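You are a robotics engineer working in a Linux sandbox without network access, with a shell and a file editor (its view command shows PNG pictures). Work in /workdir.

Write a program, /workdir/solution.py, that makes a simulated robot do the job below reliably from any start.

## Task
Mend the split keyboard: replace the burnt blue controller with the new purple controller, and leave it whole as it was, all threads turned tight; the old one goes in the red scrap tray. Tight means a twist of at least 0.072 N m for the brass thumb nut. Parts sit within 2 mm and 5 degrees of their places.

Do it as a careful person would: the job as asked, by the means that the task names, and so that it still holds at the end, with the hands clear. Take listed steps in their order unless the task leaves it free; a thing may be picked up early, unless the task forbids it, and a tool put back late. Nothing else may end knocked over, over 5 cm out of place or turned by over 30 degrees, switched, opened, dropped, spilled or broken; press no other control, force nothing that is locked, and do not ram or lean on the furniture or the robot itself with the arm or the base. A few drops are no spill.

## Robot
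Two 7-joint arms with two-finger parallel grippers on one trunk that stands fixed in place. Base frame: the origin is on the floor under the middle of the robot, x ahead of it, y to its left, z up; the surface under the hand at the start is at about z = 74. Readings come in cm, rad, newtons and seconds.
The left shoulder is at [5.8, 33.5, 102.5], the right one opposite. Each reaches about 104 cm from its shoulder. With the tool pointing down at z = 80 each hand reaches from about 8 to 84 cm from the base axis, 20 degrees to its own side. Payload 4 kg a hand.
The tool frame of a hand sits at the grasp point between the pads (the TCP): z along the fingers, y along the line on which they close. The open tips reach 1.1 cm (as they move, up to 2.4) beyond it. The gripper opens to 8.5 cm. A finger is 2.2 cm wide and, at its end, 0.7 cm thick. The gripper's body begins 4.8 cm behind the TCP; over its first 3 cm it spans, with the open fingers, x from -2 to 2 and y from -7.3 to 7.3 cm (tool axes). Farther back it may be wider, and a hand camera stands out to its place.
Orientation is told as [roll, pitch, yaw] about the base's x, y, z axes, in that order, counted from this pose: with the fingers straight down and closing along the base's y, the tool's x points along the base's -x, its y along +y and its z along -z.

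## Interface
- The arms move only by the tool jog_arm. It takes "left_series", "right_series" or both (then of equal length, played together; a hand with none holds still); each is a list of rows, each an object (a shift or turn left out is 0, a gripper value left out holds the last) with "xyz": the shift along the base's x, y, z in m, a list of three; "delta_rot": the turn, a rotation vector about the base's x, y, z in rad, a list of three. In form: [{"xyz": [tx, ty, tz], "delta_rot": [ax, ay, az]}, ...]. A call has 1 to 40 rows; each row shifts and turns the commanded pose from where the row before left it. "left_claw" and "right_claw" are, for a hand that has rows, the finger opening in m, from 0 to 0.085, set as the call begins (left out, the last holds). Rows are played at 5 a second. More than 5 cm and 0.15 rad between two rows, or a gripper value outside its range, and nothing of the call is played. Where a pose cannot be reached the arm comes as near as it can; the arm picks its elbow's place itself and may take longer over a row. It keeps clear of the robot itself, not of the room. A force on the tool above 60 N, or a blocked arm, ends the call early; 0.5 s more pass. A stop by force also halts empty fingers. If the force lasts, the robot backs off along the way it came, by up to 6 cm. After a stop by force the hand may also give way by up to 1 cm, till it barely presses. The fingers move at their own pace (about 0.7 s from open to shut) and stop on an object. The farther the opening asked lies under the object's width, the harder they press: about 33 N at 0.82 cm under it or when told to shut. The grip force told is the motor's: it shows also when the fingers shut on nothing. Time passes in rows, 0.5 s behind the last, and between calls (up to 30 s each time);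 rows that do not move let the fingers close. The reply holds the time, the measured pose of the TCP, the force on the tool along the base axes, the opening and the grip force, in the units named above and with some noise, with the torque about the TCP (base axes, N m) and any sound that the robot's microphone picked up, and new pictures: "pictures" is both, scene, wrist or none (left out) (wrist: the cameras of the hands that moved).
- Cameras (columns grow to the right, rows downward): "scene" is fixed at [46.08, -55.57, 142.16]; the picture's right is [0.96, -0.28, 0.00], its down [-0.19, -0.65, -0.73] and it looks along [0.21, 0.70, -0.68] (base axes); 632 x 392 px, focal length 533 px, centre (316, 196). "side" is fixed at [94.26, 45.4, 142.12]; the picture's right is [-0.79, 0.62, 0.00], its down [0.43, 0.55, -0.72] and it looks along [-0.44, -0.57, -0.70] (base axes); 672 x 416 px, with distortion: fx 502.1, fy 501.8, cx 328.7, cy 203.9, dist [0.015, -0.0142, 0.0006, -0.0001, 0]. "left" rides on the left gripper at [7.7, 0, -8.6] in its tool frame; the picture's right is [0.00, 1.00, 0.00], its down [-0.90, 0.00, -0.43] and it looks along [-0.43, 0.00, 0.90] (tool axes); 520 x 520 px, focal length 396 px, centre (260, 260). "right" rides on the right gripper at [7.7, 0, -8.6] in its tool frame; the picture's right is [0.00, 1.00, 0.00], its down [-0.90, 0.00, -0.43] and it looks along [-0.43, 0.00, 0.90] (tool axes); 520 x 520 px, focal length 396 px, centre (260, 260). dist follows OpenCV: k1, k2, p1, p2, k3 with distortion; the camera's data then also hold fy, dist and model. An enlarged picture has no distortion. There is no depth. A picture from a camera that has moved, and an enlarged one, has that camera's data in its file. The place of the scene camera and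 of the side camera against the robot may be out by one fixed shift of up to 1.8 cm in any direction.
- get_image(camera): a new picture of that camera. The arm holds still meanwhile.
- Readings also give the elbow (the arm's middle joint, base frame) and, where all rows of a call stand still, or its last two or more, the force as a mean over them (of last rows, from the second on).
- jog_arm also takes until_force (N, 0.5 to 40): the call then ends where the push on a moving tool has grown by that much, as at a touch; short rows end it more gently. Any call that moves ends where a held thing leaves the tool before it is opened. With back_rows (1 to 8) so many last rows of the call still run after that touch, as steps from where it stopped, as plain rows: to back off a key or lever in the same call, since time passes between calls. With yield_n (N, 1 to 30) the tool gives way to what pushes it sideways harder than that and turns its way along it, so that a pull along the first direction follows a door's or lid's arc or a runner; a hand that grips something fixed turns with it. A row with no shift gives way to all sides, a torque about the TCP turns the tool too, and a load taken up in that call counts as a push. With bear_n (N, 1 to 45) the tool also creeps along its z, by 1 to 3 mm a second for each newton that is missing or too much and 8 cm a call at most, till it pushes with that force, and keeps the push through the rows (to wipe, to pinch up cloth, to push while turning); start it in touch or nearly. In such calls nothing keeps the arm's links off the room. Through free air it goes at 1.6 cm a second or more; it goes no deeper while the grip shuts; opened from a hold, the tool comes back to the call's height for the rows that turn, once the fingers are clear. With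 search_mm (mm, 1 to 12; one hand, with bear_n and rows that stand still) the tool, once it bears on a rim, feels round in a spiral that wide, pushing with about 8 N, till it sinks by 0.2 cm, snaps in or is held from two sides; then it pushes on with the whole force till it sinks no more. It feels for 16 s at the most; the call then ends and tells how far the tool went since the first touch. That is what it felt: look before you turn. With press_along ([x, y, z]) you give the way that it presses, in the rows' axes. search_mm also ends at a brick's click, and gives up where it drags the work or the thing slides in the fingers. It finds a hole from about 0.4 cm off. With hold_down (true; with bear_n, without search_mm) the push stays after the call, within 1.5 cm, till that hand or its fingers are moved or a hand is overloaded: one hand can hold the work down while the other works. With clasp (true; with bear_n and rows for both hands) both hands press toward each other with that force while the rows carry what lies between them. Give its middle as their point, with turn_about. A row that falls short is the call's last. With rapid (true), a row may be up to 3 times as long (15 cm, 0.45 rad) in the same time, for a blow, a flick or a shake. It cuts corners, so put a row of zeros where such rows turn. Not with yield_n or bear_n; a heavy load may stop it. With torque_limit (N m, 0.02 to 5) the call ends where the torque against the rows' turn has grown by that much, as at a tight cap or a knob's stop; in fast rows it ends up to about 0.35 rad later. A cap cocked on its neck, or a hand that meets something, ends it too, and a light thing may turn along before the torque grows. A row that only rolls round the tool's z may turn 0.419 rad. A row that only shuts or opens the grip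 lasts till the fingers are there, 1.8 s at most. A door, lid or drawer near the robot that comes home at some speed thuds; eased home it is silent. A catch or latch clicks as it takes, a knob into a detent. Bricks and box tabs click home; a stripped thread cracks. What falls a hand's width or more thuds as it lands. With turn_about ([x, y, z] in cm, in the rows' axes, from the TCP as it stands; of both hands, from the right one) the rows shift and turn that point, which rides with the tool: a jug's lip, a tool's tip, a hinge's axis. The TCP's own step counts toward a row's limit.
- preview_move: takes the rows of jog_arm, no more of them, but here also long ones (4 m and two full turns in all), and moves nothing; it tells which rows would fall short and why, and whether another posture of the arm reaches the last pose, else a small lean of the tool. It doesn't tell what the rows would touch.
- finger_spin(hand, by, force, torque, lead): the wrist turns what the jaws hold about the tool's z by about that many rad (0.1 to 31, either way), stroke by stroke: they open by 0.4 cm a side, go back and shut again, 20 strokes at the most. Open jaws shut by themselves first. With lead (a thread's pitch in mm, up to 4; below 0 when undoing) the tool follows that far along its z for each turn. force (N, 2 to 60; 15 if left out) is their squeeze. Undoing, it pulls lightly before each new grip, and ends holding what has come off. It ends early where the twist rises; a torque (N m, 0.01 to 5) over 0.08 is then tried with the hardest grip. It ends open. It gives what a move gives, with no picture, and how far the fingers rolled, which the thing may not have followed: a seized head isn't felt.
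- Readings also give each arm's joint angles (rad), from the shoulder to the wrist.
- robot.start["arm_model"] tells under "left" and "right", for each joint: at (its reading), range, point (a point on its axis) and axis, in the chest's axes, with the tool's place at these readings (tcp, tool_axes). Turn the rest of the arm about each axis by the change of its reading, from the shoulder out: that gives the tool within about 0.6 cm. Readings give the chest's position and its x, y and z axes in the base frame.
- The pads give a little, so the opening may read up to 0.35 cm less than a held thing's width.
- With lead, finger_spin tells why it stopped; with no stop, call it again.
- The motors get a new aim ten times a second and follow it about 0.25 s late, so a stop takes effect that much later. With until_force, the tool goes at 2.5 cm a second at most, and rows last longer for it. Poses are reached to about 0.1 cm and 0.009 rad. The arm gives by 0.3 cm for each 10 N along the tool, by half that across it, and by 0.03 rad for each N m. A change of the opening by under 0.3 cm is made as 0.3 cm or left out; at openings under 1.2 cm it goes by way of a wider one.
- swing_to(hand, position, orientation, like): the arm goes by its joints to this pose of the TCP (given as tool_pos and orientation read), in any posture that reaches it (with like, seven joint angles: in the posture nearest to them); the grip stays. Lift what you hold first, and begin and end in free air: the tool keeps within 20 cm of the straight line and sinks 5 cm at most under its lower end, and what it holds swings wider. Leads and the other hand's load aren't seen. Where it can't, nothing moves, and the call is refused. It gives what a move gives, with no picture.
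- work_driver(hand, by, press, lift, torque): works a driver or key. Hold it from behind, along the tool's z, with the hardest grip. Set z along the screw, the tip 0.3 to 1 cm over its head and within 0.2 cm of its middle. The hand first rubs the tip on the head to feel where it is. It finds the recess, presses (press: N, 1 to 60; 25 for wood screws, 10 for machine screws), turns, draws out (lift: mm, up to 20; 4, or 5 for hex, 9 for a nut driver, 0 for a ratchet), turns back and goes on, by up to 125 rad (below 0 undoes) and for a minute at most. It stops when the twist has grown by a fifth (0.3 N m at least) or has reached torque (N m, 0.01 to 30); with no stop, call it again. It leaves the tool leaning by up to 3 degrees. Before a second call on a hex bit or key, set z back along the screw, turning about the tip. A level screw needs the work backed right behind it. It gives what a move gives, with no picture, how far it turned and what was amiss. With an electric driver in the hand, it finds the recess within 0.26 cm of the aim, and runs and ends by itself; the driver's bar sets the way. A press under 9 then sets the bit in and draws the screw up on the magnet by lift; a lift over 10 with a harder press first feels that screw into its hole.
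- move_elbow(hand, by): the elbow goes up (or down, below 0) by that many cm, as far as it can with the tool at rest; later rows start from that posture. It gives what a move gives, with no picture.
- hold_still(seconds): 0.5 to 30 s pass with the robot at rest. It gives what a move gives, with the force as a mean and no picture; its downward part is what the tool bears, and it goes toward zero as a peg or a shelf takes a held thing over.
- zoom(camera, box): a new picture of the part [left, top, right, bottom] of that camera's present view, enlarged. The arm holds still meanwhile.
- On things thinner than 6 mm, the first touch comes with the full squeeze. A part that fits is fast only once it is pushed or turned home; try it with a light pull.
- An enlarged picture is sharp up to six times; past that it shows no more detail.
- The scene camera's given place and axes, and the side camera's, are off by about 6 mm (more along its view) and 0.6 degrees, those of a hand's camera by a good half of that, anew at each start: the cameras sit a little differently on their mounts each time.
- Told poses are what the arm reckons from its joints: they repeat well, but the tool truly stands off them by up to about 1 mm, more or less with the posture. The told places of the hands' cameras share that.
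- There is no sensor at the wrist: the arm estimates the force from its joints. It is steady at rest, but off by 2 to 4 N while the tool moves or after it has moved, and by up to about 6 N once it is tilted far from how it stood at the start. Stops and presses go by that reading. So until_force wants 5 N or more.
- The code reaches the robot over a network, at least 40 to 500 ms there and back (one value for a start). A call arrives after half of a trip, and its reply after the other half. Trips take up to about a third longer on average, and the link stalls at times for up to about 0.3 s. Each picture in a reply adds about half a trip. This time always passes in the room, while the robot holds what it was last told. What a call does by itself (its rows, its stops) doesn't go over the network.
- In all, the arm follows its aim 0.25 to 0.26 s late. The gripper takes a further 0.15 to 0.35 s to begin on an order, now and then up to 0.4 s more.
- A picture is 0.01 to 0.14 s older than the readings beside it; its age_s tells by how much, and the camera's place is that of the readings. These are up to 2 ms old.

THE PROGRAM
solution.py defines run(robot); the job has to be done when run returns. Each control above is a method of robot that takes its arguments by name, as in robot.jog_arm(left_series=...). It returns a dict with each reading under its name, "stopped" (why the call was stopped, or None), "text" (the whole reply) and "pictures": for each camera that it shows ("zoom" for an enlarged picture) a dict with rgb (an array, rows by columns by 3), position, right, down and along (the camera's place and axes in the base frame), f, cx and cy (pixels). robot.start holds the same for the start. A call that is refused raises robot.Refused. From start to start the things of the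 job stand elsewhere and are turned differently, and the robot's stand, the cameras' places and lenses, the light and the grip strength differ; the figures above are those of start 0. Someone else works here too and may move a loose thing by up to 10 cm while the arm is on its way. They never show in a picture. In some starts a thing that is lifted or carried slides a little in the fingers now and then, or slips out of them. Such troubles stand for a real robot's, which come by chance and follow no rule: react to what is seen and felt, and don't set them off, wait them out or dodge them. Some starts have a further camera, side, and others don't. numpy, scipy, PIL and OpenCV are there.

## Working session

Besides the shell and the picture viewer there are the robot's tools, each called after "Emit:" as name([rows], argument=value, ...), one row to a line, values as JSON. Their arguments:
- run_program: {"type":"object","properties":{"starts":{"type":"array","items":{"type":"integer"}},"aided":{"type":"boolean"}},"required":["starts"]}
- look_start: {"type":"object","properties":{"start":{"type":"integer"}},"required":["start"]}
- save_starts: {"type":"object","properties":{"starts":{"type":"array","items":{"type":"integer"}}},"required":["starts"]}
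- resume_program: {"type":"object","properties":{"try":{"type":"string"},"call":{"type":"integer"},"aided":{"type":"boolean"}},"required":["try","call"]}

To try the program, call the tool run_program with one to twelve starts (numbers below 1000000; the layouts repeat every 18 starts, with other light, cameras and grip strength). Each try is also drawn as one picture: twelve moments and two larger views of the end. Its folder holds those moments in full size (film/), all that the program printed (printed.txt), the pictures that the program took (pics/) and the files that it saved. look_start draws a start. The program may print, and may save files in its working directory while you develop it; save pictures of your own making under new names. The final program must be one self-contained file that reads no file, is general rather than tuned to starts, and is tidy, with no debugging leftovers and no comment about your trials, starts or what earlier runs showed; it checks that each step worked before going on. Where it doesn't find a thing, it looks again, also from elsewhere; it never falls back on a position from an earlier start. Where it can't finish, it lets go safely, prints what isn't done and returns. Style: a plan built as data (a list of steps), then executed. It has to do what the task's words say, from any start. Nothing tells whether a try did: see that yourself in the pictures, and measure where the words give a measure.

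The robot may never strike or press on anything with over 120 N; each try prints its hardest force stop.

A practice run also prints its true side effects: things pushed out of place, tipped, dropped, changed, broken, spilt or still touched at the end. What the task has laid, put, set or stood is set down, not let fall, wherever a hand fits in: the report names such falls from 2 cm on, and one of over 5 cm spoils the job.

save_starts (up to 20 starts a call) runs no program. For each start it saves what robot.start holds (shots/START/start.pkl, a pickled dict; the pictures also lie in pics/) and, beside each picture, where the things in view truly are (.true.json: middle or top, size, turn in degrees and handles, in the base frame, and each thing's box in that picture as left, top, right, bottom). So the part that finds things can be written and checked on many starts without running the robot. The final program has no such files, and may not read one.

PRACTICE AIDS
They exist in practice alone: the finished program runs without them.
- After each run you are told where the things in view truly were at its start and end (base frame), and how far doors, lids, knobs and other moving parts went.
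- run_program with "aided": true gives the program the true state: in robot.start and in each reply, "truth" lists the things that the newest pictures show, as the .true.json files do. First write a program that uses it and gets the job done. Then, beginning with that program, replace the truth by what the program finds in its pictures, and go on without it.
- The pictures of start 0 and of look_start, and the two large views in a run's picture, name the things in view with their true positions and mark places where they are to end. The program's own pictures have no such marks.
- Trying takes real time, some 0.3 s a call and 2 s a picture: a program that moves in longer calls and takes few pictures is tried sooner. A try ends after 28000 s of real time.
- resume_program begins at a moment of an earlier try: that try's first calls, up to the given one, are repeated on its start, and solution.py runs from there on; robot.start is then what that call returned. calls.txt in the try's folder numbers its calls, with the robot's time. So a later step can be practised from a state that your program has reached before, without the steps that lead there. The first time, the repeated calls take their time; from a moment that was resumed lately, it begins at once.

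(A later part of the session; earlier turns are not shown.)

```bash
cd /workdir && cat dev/src/b_vision.py
```

```text
# ---------------------------------------------------------------- pictures

# Hue from, hue to (degrees in the plane of log R/G and log B/G), least saturation, least brightness.
COLOURS = {
    "red": (-16, 14, 0.45, 35),
    "orange": (-58, -25, 0.5, 50),
    "brass": (-90, -62, 0.45, 45),
    "beige": (-80, -40, 0.085, 100),
    "green": (165, 252, 0.17, 50),
    "purple": (42, 88, 0.3, 35),
    "blue": (98, 155, 0.3, 35),
}


class View:
    """A picture taken at a hand pose by the camera on its `mount`; `gains` undo the colour cast."""

    def __init__(self, picture, hand, mount, gains):
        self.hand, self.frame = hand, hand @ mount
        self.focal = picture["f"]
        self.centre = np.array([picture["cx"], picture["cy"]]) - 0.5
        self.rgb = cv2.GaussianBlur(np.float32(picture["rgb"] * gains), (0, 0), 1.0) + 4

    def project(self, points):
        local = (points - self.frame[:3, 3]) @ self.frame[:3, :3]
        return local[..., :2] / np.maximum(local[..., 2:], 1.0) * self.focal + self.centre

    def on_level(self, pixels, z):
        """Where the rays through these pixels meet the height z."""
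        pixels = np.atleast_2d(pixels)
        rays = np.c_[(pixels - self.centre) / self.focal, np.ones(len(pixels))] @ self.frame[:3, :3].T
        return self.frame[:3, 3] + rays * ((z - self.frame[2, 3]) / rays[:, 2:])

    def shows(self, pixels, margin=3):
        return np.all((pixels >= margin) & (pixels < np.array(self.rgb.shape[1::-1]) - margin), axis=-1)

    def scale_at(self, point):
        """Pixels to a centimetre."""
        return self.focal / max((point - self.frame[:3, 3]) @ self.frame[:3, 2], 1.0)

    def mask(self, colour):
        low, high, vivid, bright = COLOURS[colour]
        logs = np.log(self.rgb)
        red, blue = logs[..., 0] - logs[..., 1], logs[..., 2] - logs[..., 1]
        hue, saturation = np.degrees(np.arctan2(blue, red)), np.hypot(red, blue)
        return ((hue - low) % 360 < high - low) & (saturation > vivid) & (self.rgb.max(axis=2) > bright)

    def from_above(self, image, frame, half_x, half_y, cell):
        """Resamples an image of this view on the xy plane of a pose: rows along x, columns along y."""
        x, y = np.meshgrid(spaced(half_x, cell), spaced(half_y, cell), indexing="ij")
        pixels = self.project(carry_points(frame, np.dstack([x, y, 0 * x])))
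        return cv2.remap(np.float32(image), np.float32(pixels), None, cv2.INTER_LINEAR)


def camera_pose(picture):
    frame = pose(*picture["position"])
    axes = np.array([picture["right"], picture["down"], picture["along"]], float).T
    frame[:3, :3] = Rotation.from_matrix(axes).as_matrix()
    return frame


def spaced(half, step):
    count = int(round(half / step))
    return np.arange(-count, count + 1) * step


# ---------------------------------------------------------------- edge models and their fit
# An edge sample is a row of: place (3), direction (3), tone (3), wall (1). Seen from above, the
# tone (weights on R, G, B) is stronger to the left of the direction. Where the wall below an edge
# faces the camera, the outline runs along the wall's foot.


def samples(points, directions, tone, wall):
    count = len(points)
    return np.c_[points, np.broadcast_to(directions, (count, 3)), np.tile(tone, (count, 1)), np.full(count, wall)]


def line(start, end, tone, wall=0.0, pitch=0.1):
    span = np.subtract(end, start, dtype=float)
    length = np.linalg.norm(span)
    count = max(2, int(length / pitch))
    return samples(start + np.outer((np.arange(count) + 0.5) / count, span), span / length, tone, wall)


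def rectangle(x0, x1, half_y, z, tone, wall=0.0, corner=0.06, pitch=0.1):
    x, y = (x0 + corner, x1 - corner), half_y - corner
    sides = [((x[0], -half_y), (x[1], -half_y)), ((x1, -y), (x1, y)),
             ((x[1], half_y), (x[0], half_y)), ((x0, y), (x0, -y))]
    return np.vstack([line((*start, z), (*end, z), tone, wall, pitch) for start, end in sides])


def circles(centres, radius, tone, wall=0.0, count=8):
    angles = (np.arange(count) + 0.5) * 2 * np.pi / count
    spokes = np.c_[np.cos(angles), np.sin(angles), np.zeros(count)]
    return np.vstack([samples(centre + radius * spokes, np.cross([0, 0, 1], spokes), tone, wall)
                      for centre in np.array(centres, float)])


def outline(model, frame, view):
    """The samples' places in the model's axes, their pixels, and the pixel direction toward the tone."""
    eye = carry_points(inverse(frame), view.frame[None, :3, 3])
    faces_eye = np.sum((eye - model[:, :3]) * np.cross(model[:, 3:6], [0, 0, 1]), axis=-1) > 0
    places = model[:, :3] - (faces_eye * model[:, 9])[..., None] * [0, 0, 1]
    pixels = view.project(carry_points(frame, places))
    along = view.project(carry_points(frame, places + 0.01 * model[:, 3:6])) - pixels
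    return places, pixels, along[..., ::-1] * [1, -1] / np.linalg.norm(along, axis=-1, keepdims=True)


def best_candidate(model, views, frames, blur):
    """Of many poses, the one whose edges lie best on those of the pictures, blurred by `blur` cm."""
    model = model[np.linspace(0, len(model) - 1, min(len(model), 160)).astype(int)]
    scores = np.zeros(len(frames))
    for view in views:
        sigma = max(1.0, blur * view.scale_at(frames[0, :3, 3]))
        logs = cv2.GaussianBlur(np.log(view.rgb), (0, 0), sigma)
        slopes = np.stack([np.gradient(logs, axis=1), np.gradient(logs, axis=0)], axis=2) * sigma
        for first in range(0, len(frames), 500):
            _, pixels, inward = outline(model, frames[first:first + 500], view)
            shown = view.shows(pixels)
            column, row = np.moveaxis(np.rint(pixels * shown[..., None]).astype(int), -1, 0)
            rise = np.einsum("mnac,mna,nc->mn", slopes[row, column], inward, model[:, 6:9])
            scores[first:first + 500] += np.mean(np.tanh(rise / 0.1) * shown, axis=1)
    return frames[np.argmax(scores)]


def match_edges(model, frame, view, reach):
    """Looks for each sample's edge within `reach` pixels; gives the places, and their edges as lines."""
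    places, pixels, inward = outline(model, frame, view)
    offsets = np.arange(-reach - 2.0, reach + 3.0)
    across = np.float32(pixels[:, None] + offsets[:, None] * inward[:, None])
    strips = cv2.remap(view.rgb, across, None, cv2.INTER_LINEAR, borderMode=cv2.BORDER_REPLICATE)
    slopes = (strips[:, 2:] - strips[:, :-2]) / strips.mean(axis=1, keepdims=True)
    rise = np.einsum("nsc,nc->ns", slopes, model[:, 6:9])
    peak = np.argmax(rise[:, 1:-1] * np.exp(-0.5 * (offsets[2:-2] / reach) ** 2), axis=1) + 1
    before, top, after = (rise[np.arange(len(rise)), peak + side] for side in (-1, 0, 1))
    offset = offsets[peak + 1] + np.clip(0.5 * (before - after) / np.minimum(before - 2 * top + after, -1e-6), -1, 1)
    found = (top > 0.05) & view.shows(pixels) & (np.abs(offset) < reach)
    return places[found], inward[found], (np.sum(pixels * inward, axis=1) + offset)[found]


def edge_errors(matches, frame, view):
    places, inward, levels = matches
    return np.sum(view.project(carry_points(frame, places)) * inward, axis=-1) - levels


def refine(model, views, frame, prior, spread):
    """Draws a pose onto the edges, held to `prior` within `spread`; gives it and the share of edges met."""
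    spread = np.maximum(spread, 1e-4)
    probes = steps_to_poses(np.vstack([np.zeros(6), 1e-4 * np.eye(6)]))
    for reach in (10, 10, 8, 8, 6, 5, 4, 3, 3, 3):
        matches = [match_edges(model, frame, view, reach) for view in views]
        for _ in range(3):
            errors = np.hstack([edge_errors(match, frame @ probes, view) for match, view in zip(matches, views)])
            weights = 1 / np.sqrt((1 + (errors[0] / (0.08 * reach ** 2)) ** 2) * max(1.0, errors.shape[1] / 30))
            system = np.vstack([(errors[1:] - errors[0]).T / 1e-4 * weights[:, None], np.diag(1 / spread)])
            wanted = np.r_[-errors[0] * weights, -step_between(prior, frame) / spread]
            frame = frame @ steps_to_poses(np.linalg.lstsq(system, wanted, rcond=None)[0])
    shown = sum(np.sum(view.shows(outline(model, frame, view)[1])) for view in views)
    return frame, np.sum(np.abs(errors[0]) < 2) / max(shown, 0.3 * len(model))


def fit(model, views, guess, spread, step=0.08):
    """The pose of a model within `spread` (shifts and turns in its own axes) of a guess."""
    spread = np.array(spread, float)
    size = np.abs(model[:, :3]).max(axis=0)
    levers = np.r_[1, 1, 1, size[1], size[0], size[:2].max()]
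    axes = [spaced(half, step / lever) if half * lever > step else [0] for half, lever in zip(spread, levers)]
    start = best_candidate(model, views, guess @ steps_to_poses(list(itertools.product(*axes))), step / 2)
    return max((refine(model, views, frame, guess, spread) for frame in (guess, start)), key=lambda found: found[1])


# ---------------------------------------------------------------- solid models and their fit
# A solid is a pair: points that span it, and its look. A part's solids are listed from the bottom up.

OWN_COLOUR, BLACK, HOLE, PLAIN = 1, 2, 3, 4


def block(x0, x1, y0, y1, z0, z1, look=PLAIN, pitch=0.5):
    axes = [np.linspace(low, high, int(np.ceil((high - low) / pitch)) + 1)
            for low, high in ((x0, x1), (y0, y1), (z0, z1))]
    return np.stack(np.meshgrid(*axes), axis=-1).reshape(-1, 3), look


def drum(x, y, radius, z0, z1, look=PLAIN):
    angles = np.arange(16) * np.pi / 8
    return np.array([(x + radius * np.cos(a), y + radius * np.sin(a), z) for a in angles for z in (z0, z1)]), look


def points_of(solids):
    return np.vstack([points for points, _ in solids])


def bridged(mask, reach):
    size = 2 * int(reach / 2) + 1
    disc = cv2.getStructuringElement(cv2.MORPH_ELLIPSE, (size, size))
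    return cv2.morphologyEx(np.uint8(mask), cv2.MORPH_CLOSE, disc)


class Silhouette:
    """The patch of a colour that a view shows nearest to a place; rates poses of a solid model against it."""
    SHRINK = 3

    def __init__(self, view, colour, place):
        self.view, scale = view, view.scale_at(place[:3, 3])
        coloured, brightness = bridged(view.mask(colour), 0.22 * scale), view.rgb.max(axis=2)
        outlines = cv2.findContours(bridged(coloured, 0.8 * scale), cv2.RETR_EXTERNAL, cv2.CHAIN_APPROX_SIMPLE)[0]
        aim = tuple(view.project(place[:3, 3]))
        self.outline = max((found for found in outlines if cv2.arcLength(found, True) > 2.5 * scale), default=None,
                           key=lambda found: cv2.pointPolygonTest(found, aim, True))
        if self.outline is not None:
            patch = coloured * cv2.drawContours(np.zeros_like(coloured), [self.outline], 0, 1, cv2.FILLED)
            dark = np.clip(2.0 - 3.0 * brightness / np.median(brightness[patch > 0]), 0, 1)
            self.patch = self.shrunk(patch)
            self.rewards = {OWN_COLOUR: self.shrunk(coloured - 0.45), BLACK: self.shrunk(0.6 * dark - 0.25),
                            HOLE: self.shrunk(3 * np.maximum(dark, 1 - coloured) - 0.5)}

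    def shrunk(self, image):
        return cv2.resize(np.float32(image), None, fx=1 / self.SHRINK, fy=1 / self.SHRINK, interpolation=cv2.INTER_AREA)

    def line_of_sight(self):
        along = self.view.on_level(cv2.minAreaRect(self.outline)[0], 0)[0] - self.view.frame[:3, 3]
        return self.view.frame[:3, 3], along / np.linalg.norm(along)

    def draw(self, solids, frame):
        canvas = np.zeros(self.patch.shape, np.uint8)
        from_above = (self.view.frame[:3, 3] - frame[:3, 3]) @ frame[:3, 2] > 0
        for points, look in solids if from_above else solids[::-1]:
            pixels = (self.view.project(carry_points(frame, points)) + 0.5) / self.SHRINK - 0.5
            cv2.fillConvexPoly(canvas, cv2.convexHull(np.int32(pixels * 16)), look, shift=4)
        return canvas

    def score(self, solids, frame):
        canvas = self.draw(solids, frame)
        return sum(np.sum(reward[canvas == look]) for look, reward in self.rewards.items())

    def agreement(self, solids, frame):
        """The less of two shares: of the model's colour that lies in the patch, and of the patch that it covers."""
        canvas = self.draw(solids, frame)
        own = canvas == OWN_COLOUR
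        return min(np.sum(self.patch[own]) / (np.sum(own) + 1), np.sum(self.patch[canvas > 0]) / np.sum(self.patch))


def meeting_point(lines):
    across = [np.eye(3) - np.outer(along, along) for _, along in lines]
    return np.linalg.solve(sum(across), sum(side @ origin for side, (origin, _) in zip(across, lines)))


def climb(score, frame, levers, steps):
    """Shifts and turns a pose, by each step (cm) in turn, for as long as its score rises."""
    best = score(frame)
    for step in steps:
        moves = steps_to_poses(np.vstack([np.eye(6), -np.eye(6)]) * step / np.r_[1, 1, 1, levers])
        for _ in range(6):
            before = best
            for move in moves:
                rating = score(frame @ move)
                if rating > best:
                    best, frame = rating, frame @ move
            if best == before:
                break
    return best, frame


def fit_solids(solids, middle, size, silhouettes, place):
    """The pose, any way up, of a solid model whose middle lies near a place."""
    to_origin, levers = inverse(middle), np.array([size[1], size[0], size[0]]) / 2

    def score(frame):
        return sum(silhouette.score(solids, frame @ to_origin) for silhouette in silhouettes)

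    def best_of(guesses, steps):
        return max((climb(score, guess, levers, steps) for guess in guesses), key=lambda result: result[0])[1]

    guesses = [max((place @ pose(0, 0, 0, roll, pitch, yaw) for yaw in np.arange(24) * np.pi / 12), key=score)
               for pitch in (0, -0.6, 0.6, -1.3, 1.3) for roll in np.radians([0, 180, 90, 270, 45, 135, 225, 315])]
    best = best_of(guesses[:4] + sorted(guesses[4:], key=score)[-5:], (0.3, 0.15, 0.08))
    for steps in ((0.15, 0.08), (0.08, 0.04, 0.02)):
        best = best_of([best, best @ pose(roll=np.pi), best @ pose(pitch=np.pi), best @ pose(yaw=np.pi)], steps)
    return best @ to_origin
```

```bash
cd /workdir && cat dev/src/c_parts.py
```

```text
# ---------------------------------------------------------------- the things of the job
# The keyboard's axes have their origin on the table, midway between the studs; x runs toward the
# USB end, y toward the keys. A part's origin is the middle of its top face (of its circuit board).

DARK, PAD, GOLD = (-0.33, -0.33, -0.33), (0, 1, -0.3), (1, 0.3, -0.8)
RED, GREEN, BLUE, PURPLE = (1, -1, 0), (-1, 1, 0), (-1, 0, 1), (0, -1, 1)
BRASS, BORE, ORANGE, BEIGE = (0.7, 0.3, -1), (0.5, -1.2, 0), (1, 0, -1), (2, 0, -2)

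PIN_PITCH = 0.254
PIN_PLACES = [((index - 5.5) * PIN_PITCH, y) for index in range(12) for y in (-0.762, 0.762)]
HEADER_ROW = [(index - 1.5) * PIN_PITCH for index in range(4)]
STUDS = [(-3.2, 1.3), (3.2, -1.3)]
TRAY_FLOOR, KEY_TOP, STUD_TOP, NUT_TOP = 0.4, 2.03, 4.65, 4.85
GOOD_FIT = 0.5
THUMB_KEYS = [(-5.5, 2.35), (-4.4, 4.05), (-3.8, 5.85)]
LETTER_KEYS = [(x + row, 4.4 + 1.8 * column) for column, x in enumerate((1.05, 1.25, 1.55, 1.15, 0.65))
               for row in (-1.7, 0, 1.7)]


def moved(model, frame):
    return np.c_[carry_points(frame, model[:, :3]), model[:, 3:6] @ frame[:3, :3].T, model[:, 6:]]


def keyboard_edges():
    key = rectangle(-0.8, 0.8, 0.8, KEY_TOP, ORANGE, 0.3, corner=0.2, pitch=0.3)
    return np.vstack([moved(key, pose(x, y)) for x, y in THUMB_KEYS]
                     + [line((-1.45, 3.55, KEY_TOP), (3.55, 3.55, KEY_TOP), DARK, 0.5, 0.3)]
                     + [line((x - 2.5, y + 0.7, KEY_TOP), (x - 2.5, y - 0.7, KEY_TOP), DARK, 0.5, 0.3)
                        for x, y in LETTER_KEYS[1::3]])


def nut_edges():
    return np.vstack([circles([(0, 0, 0)], 0.2, BORE, count=24), circles([(0, 0, 0)], 0.778, BRASS, 0.79, 67)])


def guard_edges():
    return np.vstack([rectangle(-3.9, 3.9, 1.9, 0, GREEN, corner=0.5, pitch=0.2),
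                      circles([(x, y, 0) for x, y in STUDS], -0.25, GREEN, count=16)])


def display_edges():
    return np.vstack([rectangle(-1.9, 1.9, 0.7, 0, RED, 0.12), rectangle(-1.3, 1.7, 0.62, 0.25, GREEN, 0.25)])


def held_display_edges():
    """What shows between the fingers: the pins, both ends, and the rear part of the sides."""
    x = -1.632
    pins = [line(start, end, GOLD, pitch=0.03) for y in HEADER_ROW for start, end in (
        ((x, y - 0.032, -0.78), (x, y - 0.032, -0.66)), ((x, y + 0.032, -0.66), (x, y + 0.032, -0.78)),
        ((x, y + 0.02, -0.79), (x, y - 0.02, -0.79)))]
    return np.vstack(pins + [
        line((-1.9, 0.6, -0.12), (-1.9, -0.6, -0.12), RED, pitch=0.06),
        line((-1.3, 0.55, 0.25), (-1.3, -0.55, 0.25), GREEN, pitch=0.06),
        line((1.7, -0.55, 0.25), (1.7, 0.55, 0.25), DARK, pitch=0.04),
        line((1.2, -0.7, 0), (1.85, -0.7, 0), RED, pitch=0.04), line((1.85, 0.7, 0), (1.2, 0.7, 0), RED, pitch=0.04)])


def controller_edges(tone, burnt=False):
    pads = [(x, y, 0) for x, y in PIN_PLACES if not burnt or not -1.2 < x < 0.6]
    chip = [] if burnt else [rectangle(-0.75, -0.05, 0.35, 0.1, (0, 0, -1), 0.1)]
    return np.vstack([circles(pads, 0.093, PAD), rectangle(-1.65, 1.65, 0.9, 0, tone, 0.16, corner=0.12)] + chip)


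def nut_solids():
    return [drum(0, 0, 0.2, -1.1, -1.1, HOLE), drum(0, 0, 0.44, -1.1, -0.8, OWN_COLOUR),
            drum(0, 0, 0.78, -0.8, 0, OWN_COLOUR), drum(0, 0, 0.2, 0, 0, HOLE)]


def guard_solids():
    below, above = ([drum(x, y, 0.2, z, z, HOLE) for x, y in STUDS] for z in (-0.3, 0))
    return below + [block(-3.9, 3.9, -1.9, 1.9, -0.3, 0, OWN_COLOUR)] + above


def display_solids():
    return [block(-1.66, -1.6, -0.42, 0.42, -0.79, -0.37), block(-0.25, 0.45, -0.35, 0.35, -0.79, -0.12, BLACK),
            block(-1.76, -1.5, -0.5, 0.5, -0.37, -0.12, BLACK), block(-1.9, 1.9, -0.7, 0.7, -0.12, 0, OWN_COLOUR),
            block(-1.3, 1.7, -0.62, 0.62, 0, 0.25, BLACK)]


def controller_solids(burnt=False):
    pins = [block(-1.43, 1.43, y - 0.03, y + 0.03, -0.81, -0.41) for y in (-0.762, 0.762)]
    strips = [block(-1.52, 1.52, y - 0.125, y + 0.125, -0.41, -0.16, BLACK) for y in (-0.762, 0.762)]
    mark = drum(-0.3, 0, 0.88, 0, 0) if burnt else block(-0.75, -0.05, -0.35, 0.35, 0, 0.1, BLACK)
    return pins + strips + [block(-1.65, 1.65, -0.9, 0.9, -0.16, 0, OWN_COLOUR), mark,
                            block(0.98, 1.72, -0.45, 0.45, 0, 0.32)]


def keyboard_solids():
    case = [block(-6.8, 4.4, -2.4, 7.8, 0, 1.2), block(-4.0, 4.4, 7.8, 12.8, 0, 1.2)]
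    sockets = [block(-0.72, 2.32, y - 0.13, y + 0.13, 0, 1.71) for y in (-0.762, 0.762)]
    keys = [block(x - 0.85, x + 0.85, y - 0.9, y + 0.9, 0, KEY_TOP + 0.15) for x, y in THUMB_KEYS + LETTER_KEYS]
    studs = [drum(x, y, 0.35, 0, STUD_TOP) for x, y in STUDS]
    return case + sockets + keys + studs + [block(-1.7, -1.15, -0.6, 0.6, 0, 2.68)]


def tray_solids(x, y, rim):
    walls = [(-x, 0.6 - x, -y, y), (x - 0.6, x, -y, y), (-x, x, -y, 0.6 - y), (-x, x, y - 0.6, y)]
    return [block(-x, x, -y, y, 0, TRAY_FLOOR)] + [block(*wall, 0, rim) for wall in walls]


@dataclass(frozen=True, eq=False)
class Fixture:
    """A big thing on the table, and the patch of colour that gives it away."""
    name: str
    edges: np.ndarray
    solids: list
    colour: str
    patch: np.ndarray       # the patch's pose in the thing's axes, x along its length
    patch_size: tuple


@dataclass(frozen=True, eq=False)
class Part:
    name: str
    colour: str
    edges: np.ndarray
    held_edges: np.ndarray
    solids: list
    size: tuple             # length, width and thickness of the body that the fingers take
    symmetry: int           # how many turns about z leave it as it was
    grip_at: tuple          # x of the fingers' middle, depth of the fingertips under the origin
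    seat: np.ndarray        # its place in the keyboard's axes
    spot: np.ndarray        # where it waits, in the spares tray's axes

    @property
    def width(self):
        return self.size[1]

    @property
    def round(self):
        return self.symmetry > 2

    @property
    def middle(self):
        return pose(z=-self.size[2] / 2)


KEYBOARD = Fixture("keyboard", keyboard_edges(), keyboard_solids(), "orange", pose(-4.62, 4.1, KEY_TOP, yaw=1.12),
                   (5.9, 2.4))
SPARES = Fixture("spares tray", rectangle(-8.5, 8.5, 10.5, 1.2, BEIGE, 1.2, corner=1.2, pitch=0.4),
                 tray_solids(8.5, 10.5, 1.2) + [block(x, x + 0.6, -9.0, -3.1, 0, 1.15) for x in (0.3, 4.8)],
                 "beige", pose(z=0.8, yaw=np.pi / 2), (21.0, 17.0))
SCRAP = Fixture("scrap tray", rectangle(-4.5, 4.5, 5.5, 2.2, RED, 2.2, corner=1.2, pitch=0.3),
                tray_solids(4.5, 5.5, 2.2), "red", pose(z=1.5, yaw=np.pi / 2), (11.4, 9.6))

NEAR_NUT, FAR_NUT = (
    Part(name, "brass", nut_edges(), nut_edges(), nut_solids(), (1.56, 1.56, 0.8), 24, (0, 0.95),
         pose(*stud, NUT_TOP), pose(4.0, y, 1.5))
    for name, stud, y in zip(("near thumb nut", "far thumb nut"), STUDS, (6.0, 1.0)))
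GUARD = Part("guard", "green", guard_edges(), guard_edges(), guard_solids(), (7.8, 3.8, 0.3), 2, (0, 0.65),
             pose(z=3.75), pose(2.85, -6.05, 1.45))
DISPLAY = Part("display", "red", display_edges(), held_display_edges(), display_solids(), (3.8, 1.4, 0.12), 1,
               (-0.85, 0.52), pose(0.2, 0, 3.05), pose(-3.6, -1.0, 1.2))
OLD_CONTROLLER, NEW_CONTROLLER = (
    Part(name, colour, controller_edges(tone, burnt), controller_edges(tone, burnt), controller_solids(burnt),
         (3.3, 1.8, 0.16), 1, (0, 0.45), pose(0.8, 0, 2.12), pose(-3.5, y, 1.2))
    for name, colour, tone, burnt, y in (("burnt controller", "blue", BLUE, True, -6.5),
                                         ("new controller", "purple", PURPLE, False, 6.0)))


def patches(views, colour, frame, half, cell, bridge):
    """Patches of a colour on the level of a pose, within `half` of it: pose (x along it), length, width."""
    seen = np.max([view.from_above(view.mask(colour), frame, half, half, cell) for view in views], axis=0) > 0.5
    found = []
    for contour in cv2.findContours(bridged(seen, bridge / cell), cv2.RETR_EXTERNAL, cv2.CHAIN_APPROX_SIMPLE)[0]:
        corners = (cv2.boxPoints(cv2.minAreaRect(contour))[:, ::-1] - len(seen) // 2) * cell
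        short, long = sorted(np.diff(corners[:3], axis=0), key=np.linalg.norm)
        place = frame @ pose(*corners.mean(axis=0), yaw=wrapped(np.arctan2(long[1], long[0]), np.pi))
        found.append((place, np.linalg.norm(long) + cell, np.linalg.norm(short) + cell))
    return found


def recognise(fixture, views, table):
    """A fixture's pose in pictures of the whole table, or None."""
    found = []
    for place, *size in patches(views, fixture.colour, pose(60, 0, table + fixture.patch[2, 3]), 55, 0.15, 0.6):
        if np.allclose(size, fixture.patch_size, rtol=0.15, atol=0.8):
            guesses = [place @ pose(yaw=turn) @ inverse(fixture.patch) for turn in (0, np.pi)]
            found += [fit(fixture.edges, views, guess, (0.9, 0.9, 0, 0, 0, 0.15), step=0.3) for guess in guesses
                      if fixture is KEYBOARD or abs(heading(guess)) <= np.pi / 2]
    frame, share = max(found, key=lambda result: result[1], default=(None, 0))
    return frame if share > 0.4 else None


def find_pose(part, silhouettes, place):
    """A loose part's pose, or None: roughly by its solids, then finely by its edges if its top is up."""
    frame = fit_solids(part.solids, part.middle, part.size, silhouettes, place)
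    agreement = np.median([silhouette.agreement(part.solids, frame) for silhouette in silhouettes])
    if tilt(frame) < 0.7:
        views, free = [silhouette.view for silhouette in silhouettes], (0.2, 0.2, 0.3, 0.1, 0.1, 0.1 * (not part.round))
        guesses = [fit(part.edges, views, guess @ pose(yaw=turn), np.multiply(free, (1.5, 1, 0.4, 0, 0, 0.6)))[0]
                   for guess in (frame, upright(frame)) for turn in ((0, np.pi) if part.symmetry == 1 else (0,))]
        fine, share = max((refine(part.edges, views, guess, guess, free) for guess in guesses), key=lambda r: r[1])
        if share > GOOD_FIT:
            return upright(fine) if tilt(fine) < 0.1 else fine
    return frame if agreement > 0.55 else None


class KeyTracker:
    """Follows the keyboard by the letters on its keys, as they looked when its pose was well known."""
    CELL, LETTER, RANGE = 0.03, 0.66, 0.75

    def __init__(self, view, keyboard):
        self.letters = [(key, self.cut(view, keyboard, key, self.LETTER)) for key in THUMB_KEYS[1:] + LETTER_KEYS]

    def cut(self, view, keyboard, key, half):
        return view.from_above(view.rgb[..., 1], keyboard @ pose(*key, KEY_TOP), half, half, self.CELL)

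    def shifts(self, view, keyboard):
        for key, letter in self.letters:
            scores = cv2.matchTemplate(self.cut(view, keyboard, key, self.LETTER + self.RANGE), letter,
                                       cv2.TM_CCOEFF_NORMED)
            row, column = np.add(np.unravel_index(np.argmax(scores[1:-1, 1:-1]), np.subtract(scores.shape, 2)), 1)
            if scores[row, column] > 0.85 and letter.min() > 0:
                fine = [0.5 * (before - after) / min(before - 2 * top + after, -1e-6) for before, top, after in
                        (scores[row - 1:row + 2, column], scores[row, column - 1:column + 2])]
                yield (*key, *((np.add((row, column), fine) - len(scores) // 2) * self.CELL))

    def follow(self, view, keyboard):
        """The keyboard's pose now, or None if it is not near the pose given."""
        for _ in range(3):
            shifts = np.array(list(self.shifts(view, keyboard)))
            if len(shifts) < 4:
                return None
            x, y, dx, dy = shifts.T
            result = least_squares(lambda p: np.r_[p[0] - p[2] * y - dx, p[1] + p[2] * x - dy], np.zeros(3),
                                   loss="soft_l1", f_scale=0.01)
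            keyboard = keyboard @ pose(*result.x[:2], yaw=result.x[2])
        return keyboard if np.sum(np.hypot(*result.fun.reshape(2, -1)) < 0.04) >= 4 else None
```

```bash
cd /workdir && cat dev/src/d_hand.py
```

```text
# ---------------------------------------------------------------- the hand and its camera


class Trouble(Exception):
    """A step did not work as it should; it may be tried again."""


def fingertip_reach(gap):
    return float(np.interp(gap, (1.8, 3.0, 3.8, 5.0, 8.5), (2.4, 2.36, 2.27, 2.08, 1.07)))


class Hand:
    """An arm. Its pose lies midway between the pads: z away from the fingertips, y along the closing line."""
    OPEN, ROW_TURN, ROW_ROLL, MOST_YAW = 8.5, 0.14, 0.41, 1.1

    def __init__(self, robot, side):
        self.robot, self.side, self.reply, self.snapped = robot, side, robot.start, False
        self.wrist_zero = self.reading("joint angles")[-1] - heading(self.pose)
        self.anchor()

    def reading(self, name):
        return self.reply[f"{self.side}_{name}"]

    @property
    def pose(self):
        return pose(*self.reading("tool_pos"), *self.reading("orientation"))

    def holds(self, width):
        return abs(self.reading("finger_gap") - width) < 0.25 and self.reading("grip_force") > 5

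    def anchor(self):
        """Takes the measured pose for the commanded one; the yaw counts whole turns of the wrist."""
        self.aim = self.pose
        wrist = self.reading("joint angles")[-1] - self.wrist_zero
        self.yaw = wrist + wrapped(heading(self.aim) - wrist)

    def between(self, start, goal, pace):
        """Poses a row apart on the straight way to a goal, turning the way that the wrist has room for."""
        turn = wrapped(heading(goal) - heading(start))
        if abs(turn) > 0.2:
            turn = self.MOST_YAW - (self.MOST_YAW - heading(goal)) % (2 * np.pi) - self.yaw
        lean = step_between(pose(yaw=turn) @ start, goal)[3:]
        shift = goal[:3, 3] - start[:3, 3]
        count = int(np.ceil(max(1, np.linalg.norm(shift) / pace, (abs(turn) + np.linalg.norm(lean)) / self.ROW_TURN)))
        parts = np.arange(1, count + 1) / count
        frames = np.array([pose(yaw=turn * part) @ start @ steps_to_poses([0, 0, 0, *lean * part]) for part in parts])
        frames[:, :3, 3] = start[:3, 3] + np.outer(parts, shift)
        return list(frames)

    def rows(self, frames):
        tools = np.array([self.aim] + frames)
        turns = Rotation.from_matrix(tools[1:, :3, :3] @ tools[:-1, :3, :3].swapaxes(1, 2)).as_rotvec()
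        return [{"xyz": (shift / 100).tolist(), "delta_rot": turn.tolist()}
                for shift, turn in zip(np.diff(tools[:, :3, 3], axis=0), turns)]

    def play(self, frames, claw=None, **options):
        """Runs through poses, a row each; gives the reason for a stop, or None."""
        if claw is not None:
            options[f"{self.side}_claw"] = claw / 100
        for first in range(0, len(frames), 40):
            batch = frames[first:first + 40]
            self.reply = self.robot.jog_arm(**{f"{self.side}_series": self.rows(batch)}, **options)
            self.yaw += np.sum(wrapped(np.diff([heading(frame) for frame in [self.aim] + batch])))
            self.aim = batch[-1]
            self.snapped |= "snap" in self.reply["text"]
            if self.reply["stopped"]:
                break
        miss = step_between(self.aim, self.pose)
        fell_short = np.linalg.norm(miss[:3]) > 0.25 or np.linalg.norm(miss[3:]) > 0.04
        if self.reply["stopped"] or fell_short and np.linalg.norm(self.reading("contact_force")) < 9:
            self.anchor()
        return self.reply["stopped"]

    def follow(self, frames, claw=None):
        stopped = self.play(frames + frames[-1:], claw)
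        if stopped:
            raise Trouble(f"the move was stopped: {stopped}")

    def move(self, goal, pace=3.0, claw=None):
        self.follow(self.between(self.aim, goal, pace), claw)

    def lift(self, by, pace=1.0):
        self.move(shifted(self.aim, z=by), pace)

    def set_claw(self, claw):
        self.follow([self.aim] * 4, claw)

    def settle(self, goal):
        """Comes down to a pose in short steps, and learns from them how far the arm stands off its aim."""
        for count, height in enumerate((0.6, 0.4, 0.2, 0.0), 1):
            self.move(shifted(goal, z=height), pace=1.0)
            self.aim = self.aim @ steps_to_poses(step_between(self.aim, self.pose) / count)
        if np.abs(step_between(self.pose, goal)[:3]).max() > 0.2:
            raise Trouble("the hand does not get to its place")

    def push(self, goal, force=6, pace=0.08):
        """Goes toward a pose until the push has grown by `force`; tells whether it has."""
        stopped = self.play(self.between(self.aim, goal, pace), until_force=force)
        if stopped and "force" not in stopped:
            raise Trouble(f"the move was stopped: {stopped}")
        return bool(stopped)

    def lower(self, by, force=6, pace=0.08):
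        return self.push(shifted(self.aim, z=-by), force, pace)

    def press_till_snap(self):
        """Presses down, harder each time, until something is heard to snap in."""
        for force in (24, 31, 38):
            if not self.snapped and not self.lower(0.095 * force, force, pace=0.1):
                self.move(at_height(self.aim, self.pose[2, 3] + 0.1), pace=0.5)

    def roll(self, angle, claw):
        """Sets the fingers, then rolls the wrist alone."""
        count = max(1, int(np.ceil(abs(angle) / self.ROW_ROLL)))
        self.follow([self.aim] * 4 + [self.aim @ pose(yaw=angle * (row + 1) / count) for row in range(count)], claw)

    def spin(self, **arguments):
        self.reply = self.robot.finger_spin(hand=self.side, **arguments)
        self.anchor()
        return self.reply["stopped"] or ""


class Camera:
    """A hand's camera. Its told pose is steadier than the hand's, so a view takes the hand's pose from it."""

    def __init__(self, robot, hand):
        self.robot, self.hand = robot, hand
        self.lens = robot.start["pictures"][hand.side]
        self.mount = self.told_mount = inverse(hand.pose) @ camera_pose(self.lens)
        self.offset, self.gains = np.eye(4), np.ones(3)

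    def balance(self, views):
        """Takes the table, which fills most of these views, for grey."""
        grey = np.median(np.vstack([view.rgb[:300].reshape(-1, 3) for view in views]), axis=0)
        self.gains = self.gains * grey.mean() / grey
        for view in views:
            view.rgb *= grey.mean() / grey

    def view(self, picture):
        return View(picture, self.offset @ camera_pose(picture) @ inverse(self.told_mount), self.mount, self.gains)

    def wide(self):
        return self.view(self.robot.get_image(camera=self.hand.side)["pictures"][self.hand.side])

    def zoom(self, target, half):
        """An enlarged picture of what lies within `half` cm of a pose."""
        local = (inverse(self.hand.pose @ self.mount) @ target)[:3, 3]
        scale, size = self.lens["f"] / max(local[2], 1.0), min(self.lens["rgb"].shape[:2])
        reach = int(np.clip(half * scale, size / 12, size / 2))
        column, row = (int(np.clip(middle + scale * offset, reach, size - reach))
                       for middle, offset in zip((self.lens["cx"], self.lens["cy"]), local))
        box = [column - reach, row - reach, column + reach, row + reach]
        return self.robot.zoom(camera=self.hand.side, box=box)["pictures"]["zoom"]

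    def close(self, target, half):
        return self.view(self.zoom(target, half))

    def tie_to_hand(self, shots):
        """Brings the told camera poses in line with the hand's, from (hand pose, picture) at opposite yaws."""
        self.mount = self.told_mount = mean_pose([inverse(hand) @ camera_pose(picture) for hand, picture in shots])
        self.offset = pose(*np.mean([(hand @ self.mount - camera_pose(picture))[:3, 3] for hand, picture in shots], axis=0))

    def calibrate(self, shots, keyboard):
        """Finds the true mount and the keyboard's pose from shots of both nuts; the height is known."""
        self.tie_to_hand(shots)
        views, nuts = [self.view(picture) for _, picture in shots], [pose(*stud, NUT_TOP) for stud in STUDS]
        for reach in (1.0, 0.2):
            marks = []
            for view, nut in itertools.product(views, nuts):
                frame, share = fit(NEAR_NUT.edges, [view], keyboard @ nut, (reach, reach, 0, 0, 0, 0))
                if share > 0.45:
                    marks.append((view, nut, view.project(frame[:3, 3])))
            if len(marks) < 1.5 * len(views):
                raise Trouble("the thumb nuts don't show clearly")
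            keyboard = self.adjust(views, marks, keyboard)
        return keyboard

    def adjust(self, views, marks, keyboard):
        def errors(guess):
            found = []
            for view in views:
                view.frame = view.hand @ self.told_mount @ steps_to_poses(guess[:6])
            for view, nut, pixel in marks:
                point = (keyboard @ pose(*guess[6:8], yaw=guess[8]) @ nut)[:3, 3]
                found += list((view.project(point) - pixel) / view.scale_at(point) / 0.01)
            return np.r_[found, guess[:3] / 0.4, guess[3:6] / 0.008]

        best = least_squares(errors, np.zeros(9), loss="soft_l1").x
        if np.percentile(np.abs(errors(best)[:-6]), 85) > 5:
            raise Trouble("the views of the thumb nuts disagree")
        self.mount = self.told_mount @ steps_to_poses(best[:6])
        return keyboard @ pose(*best[6:8], yaw=best[8])
```

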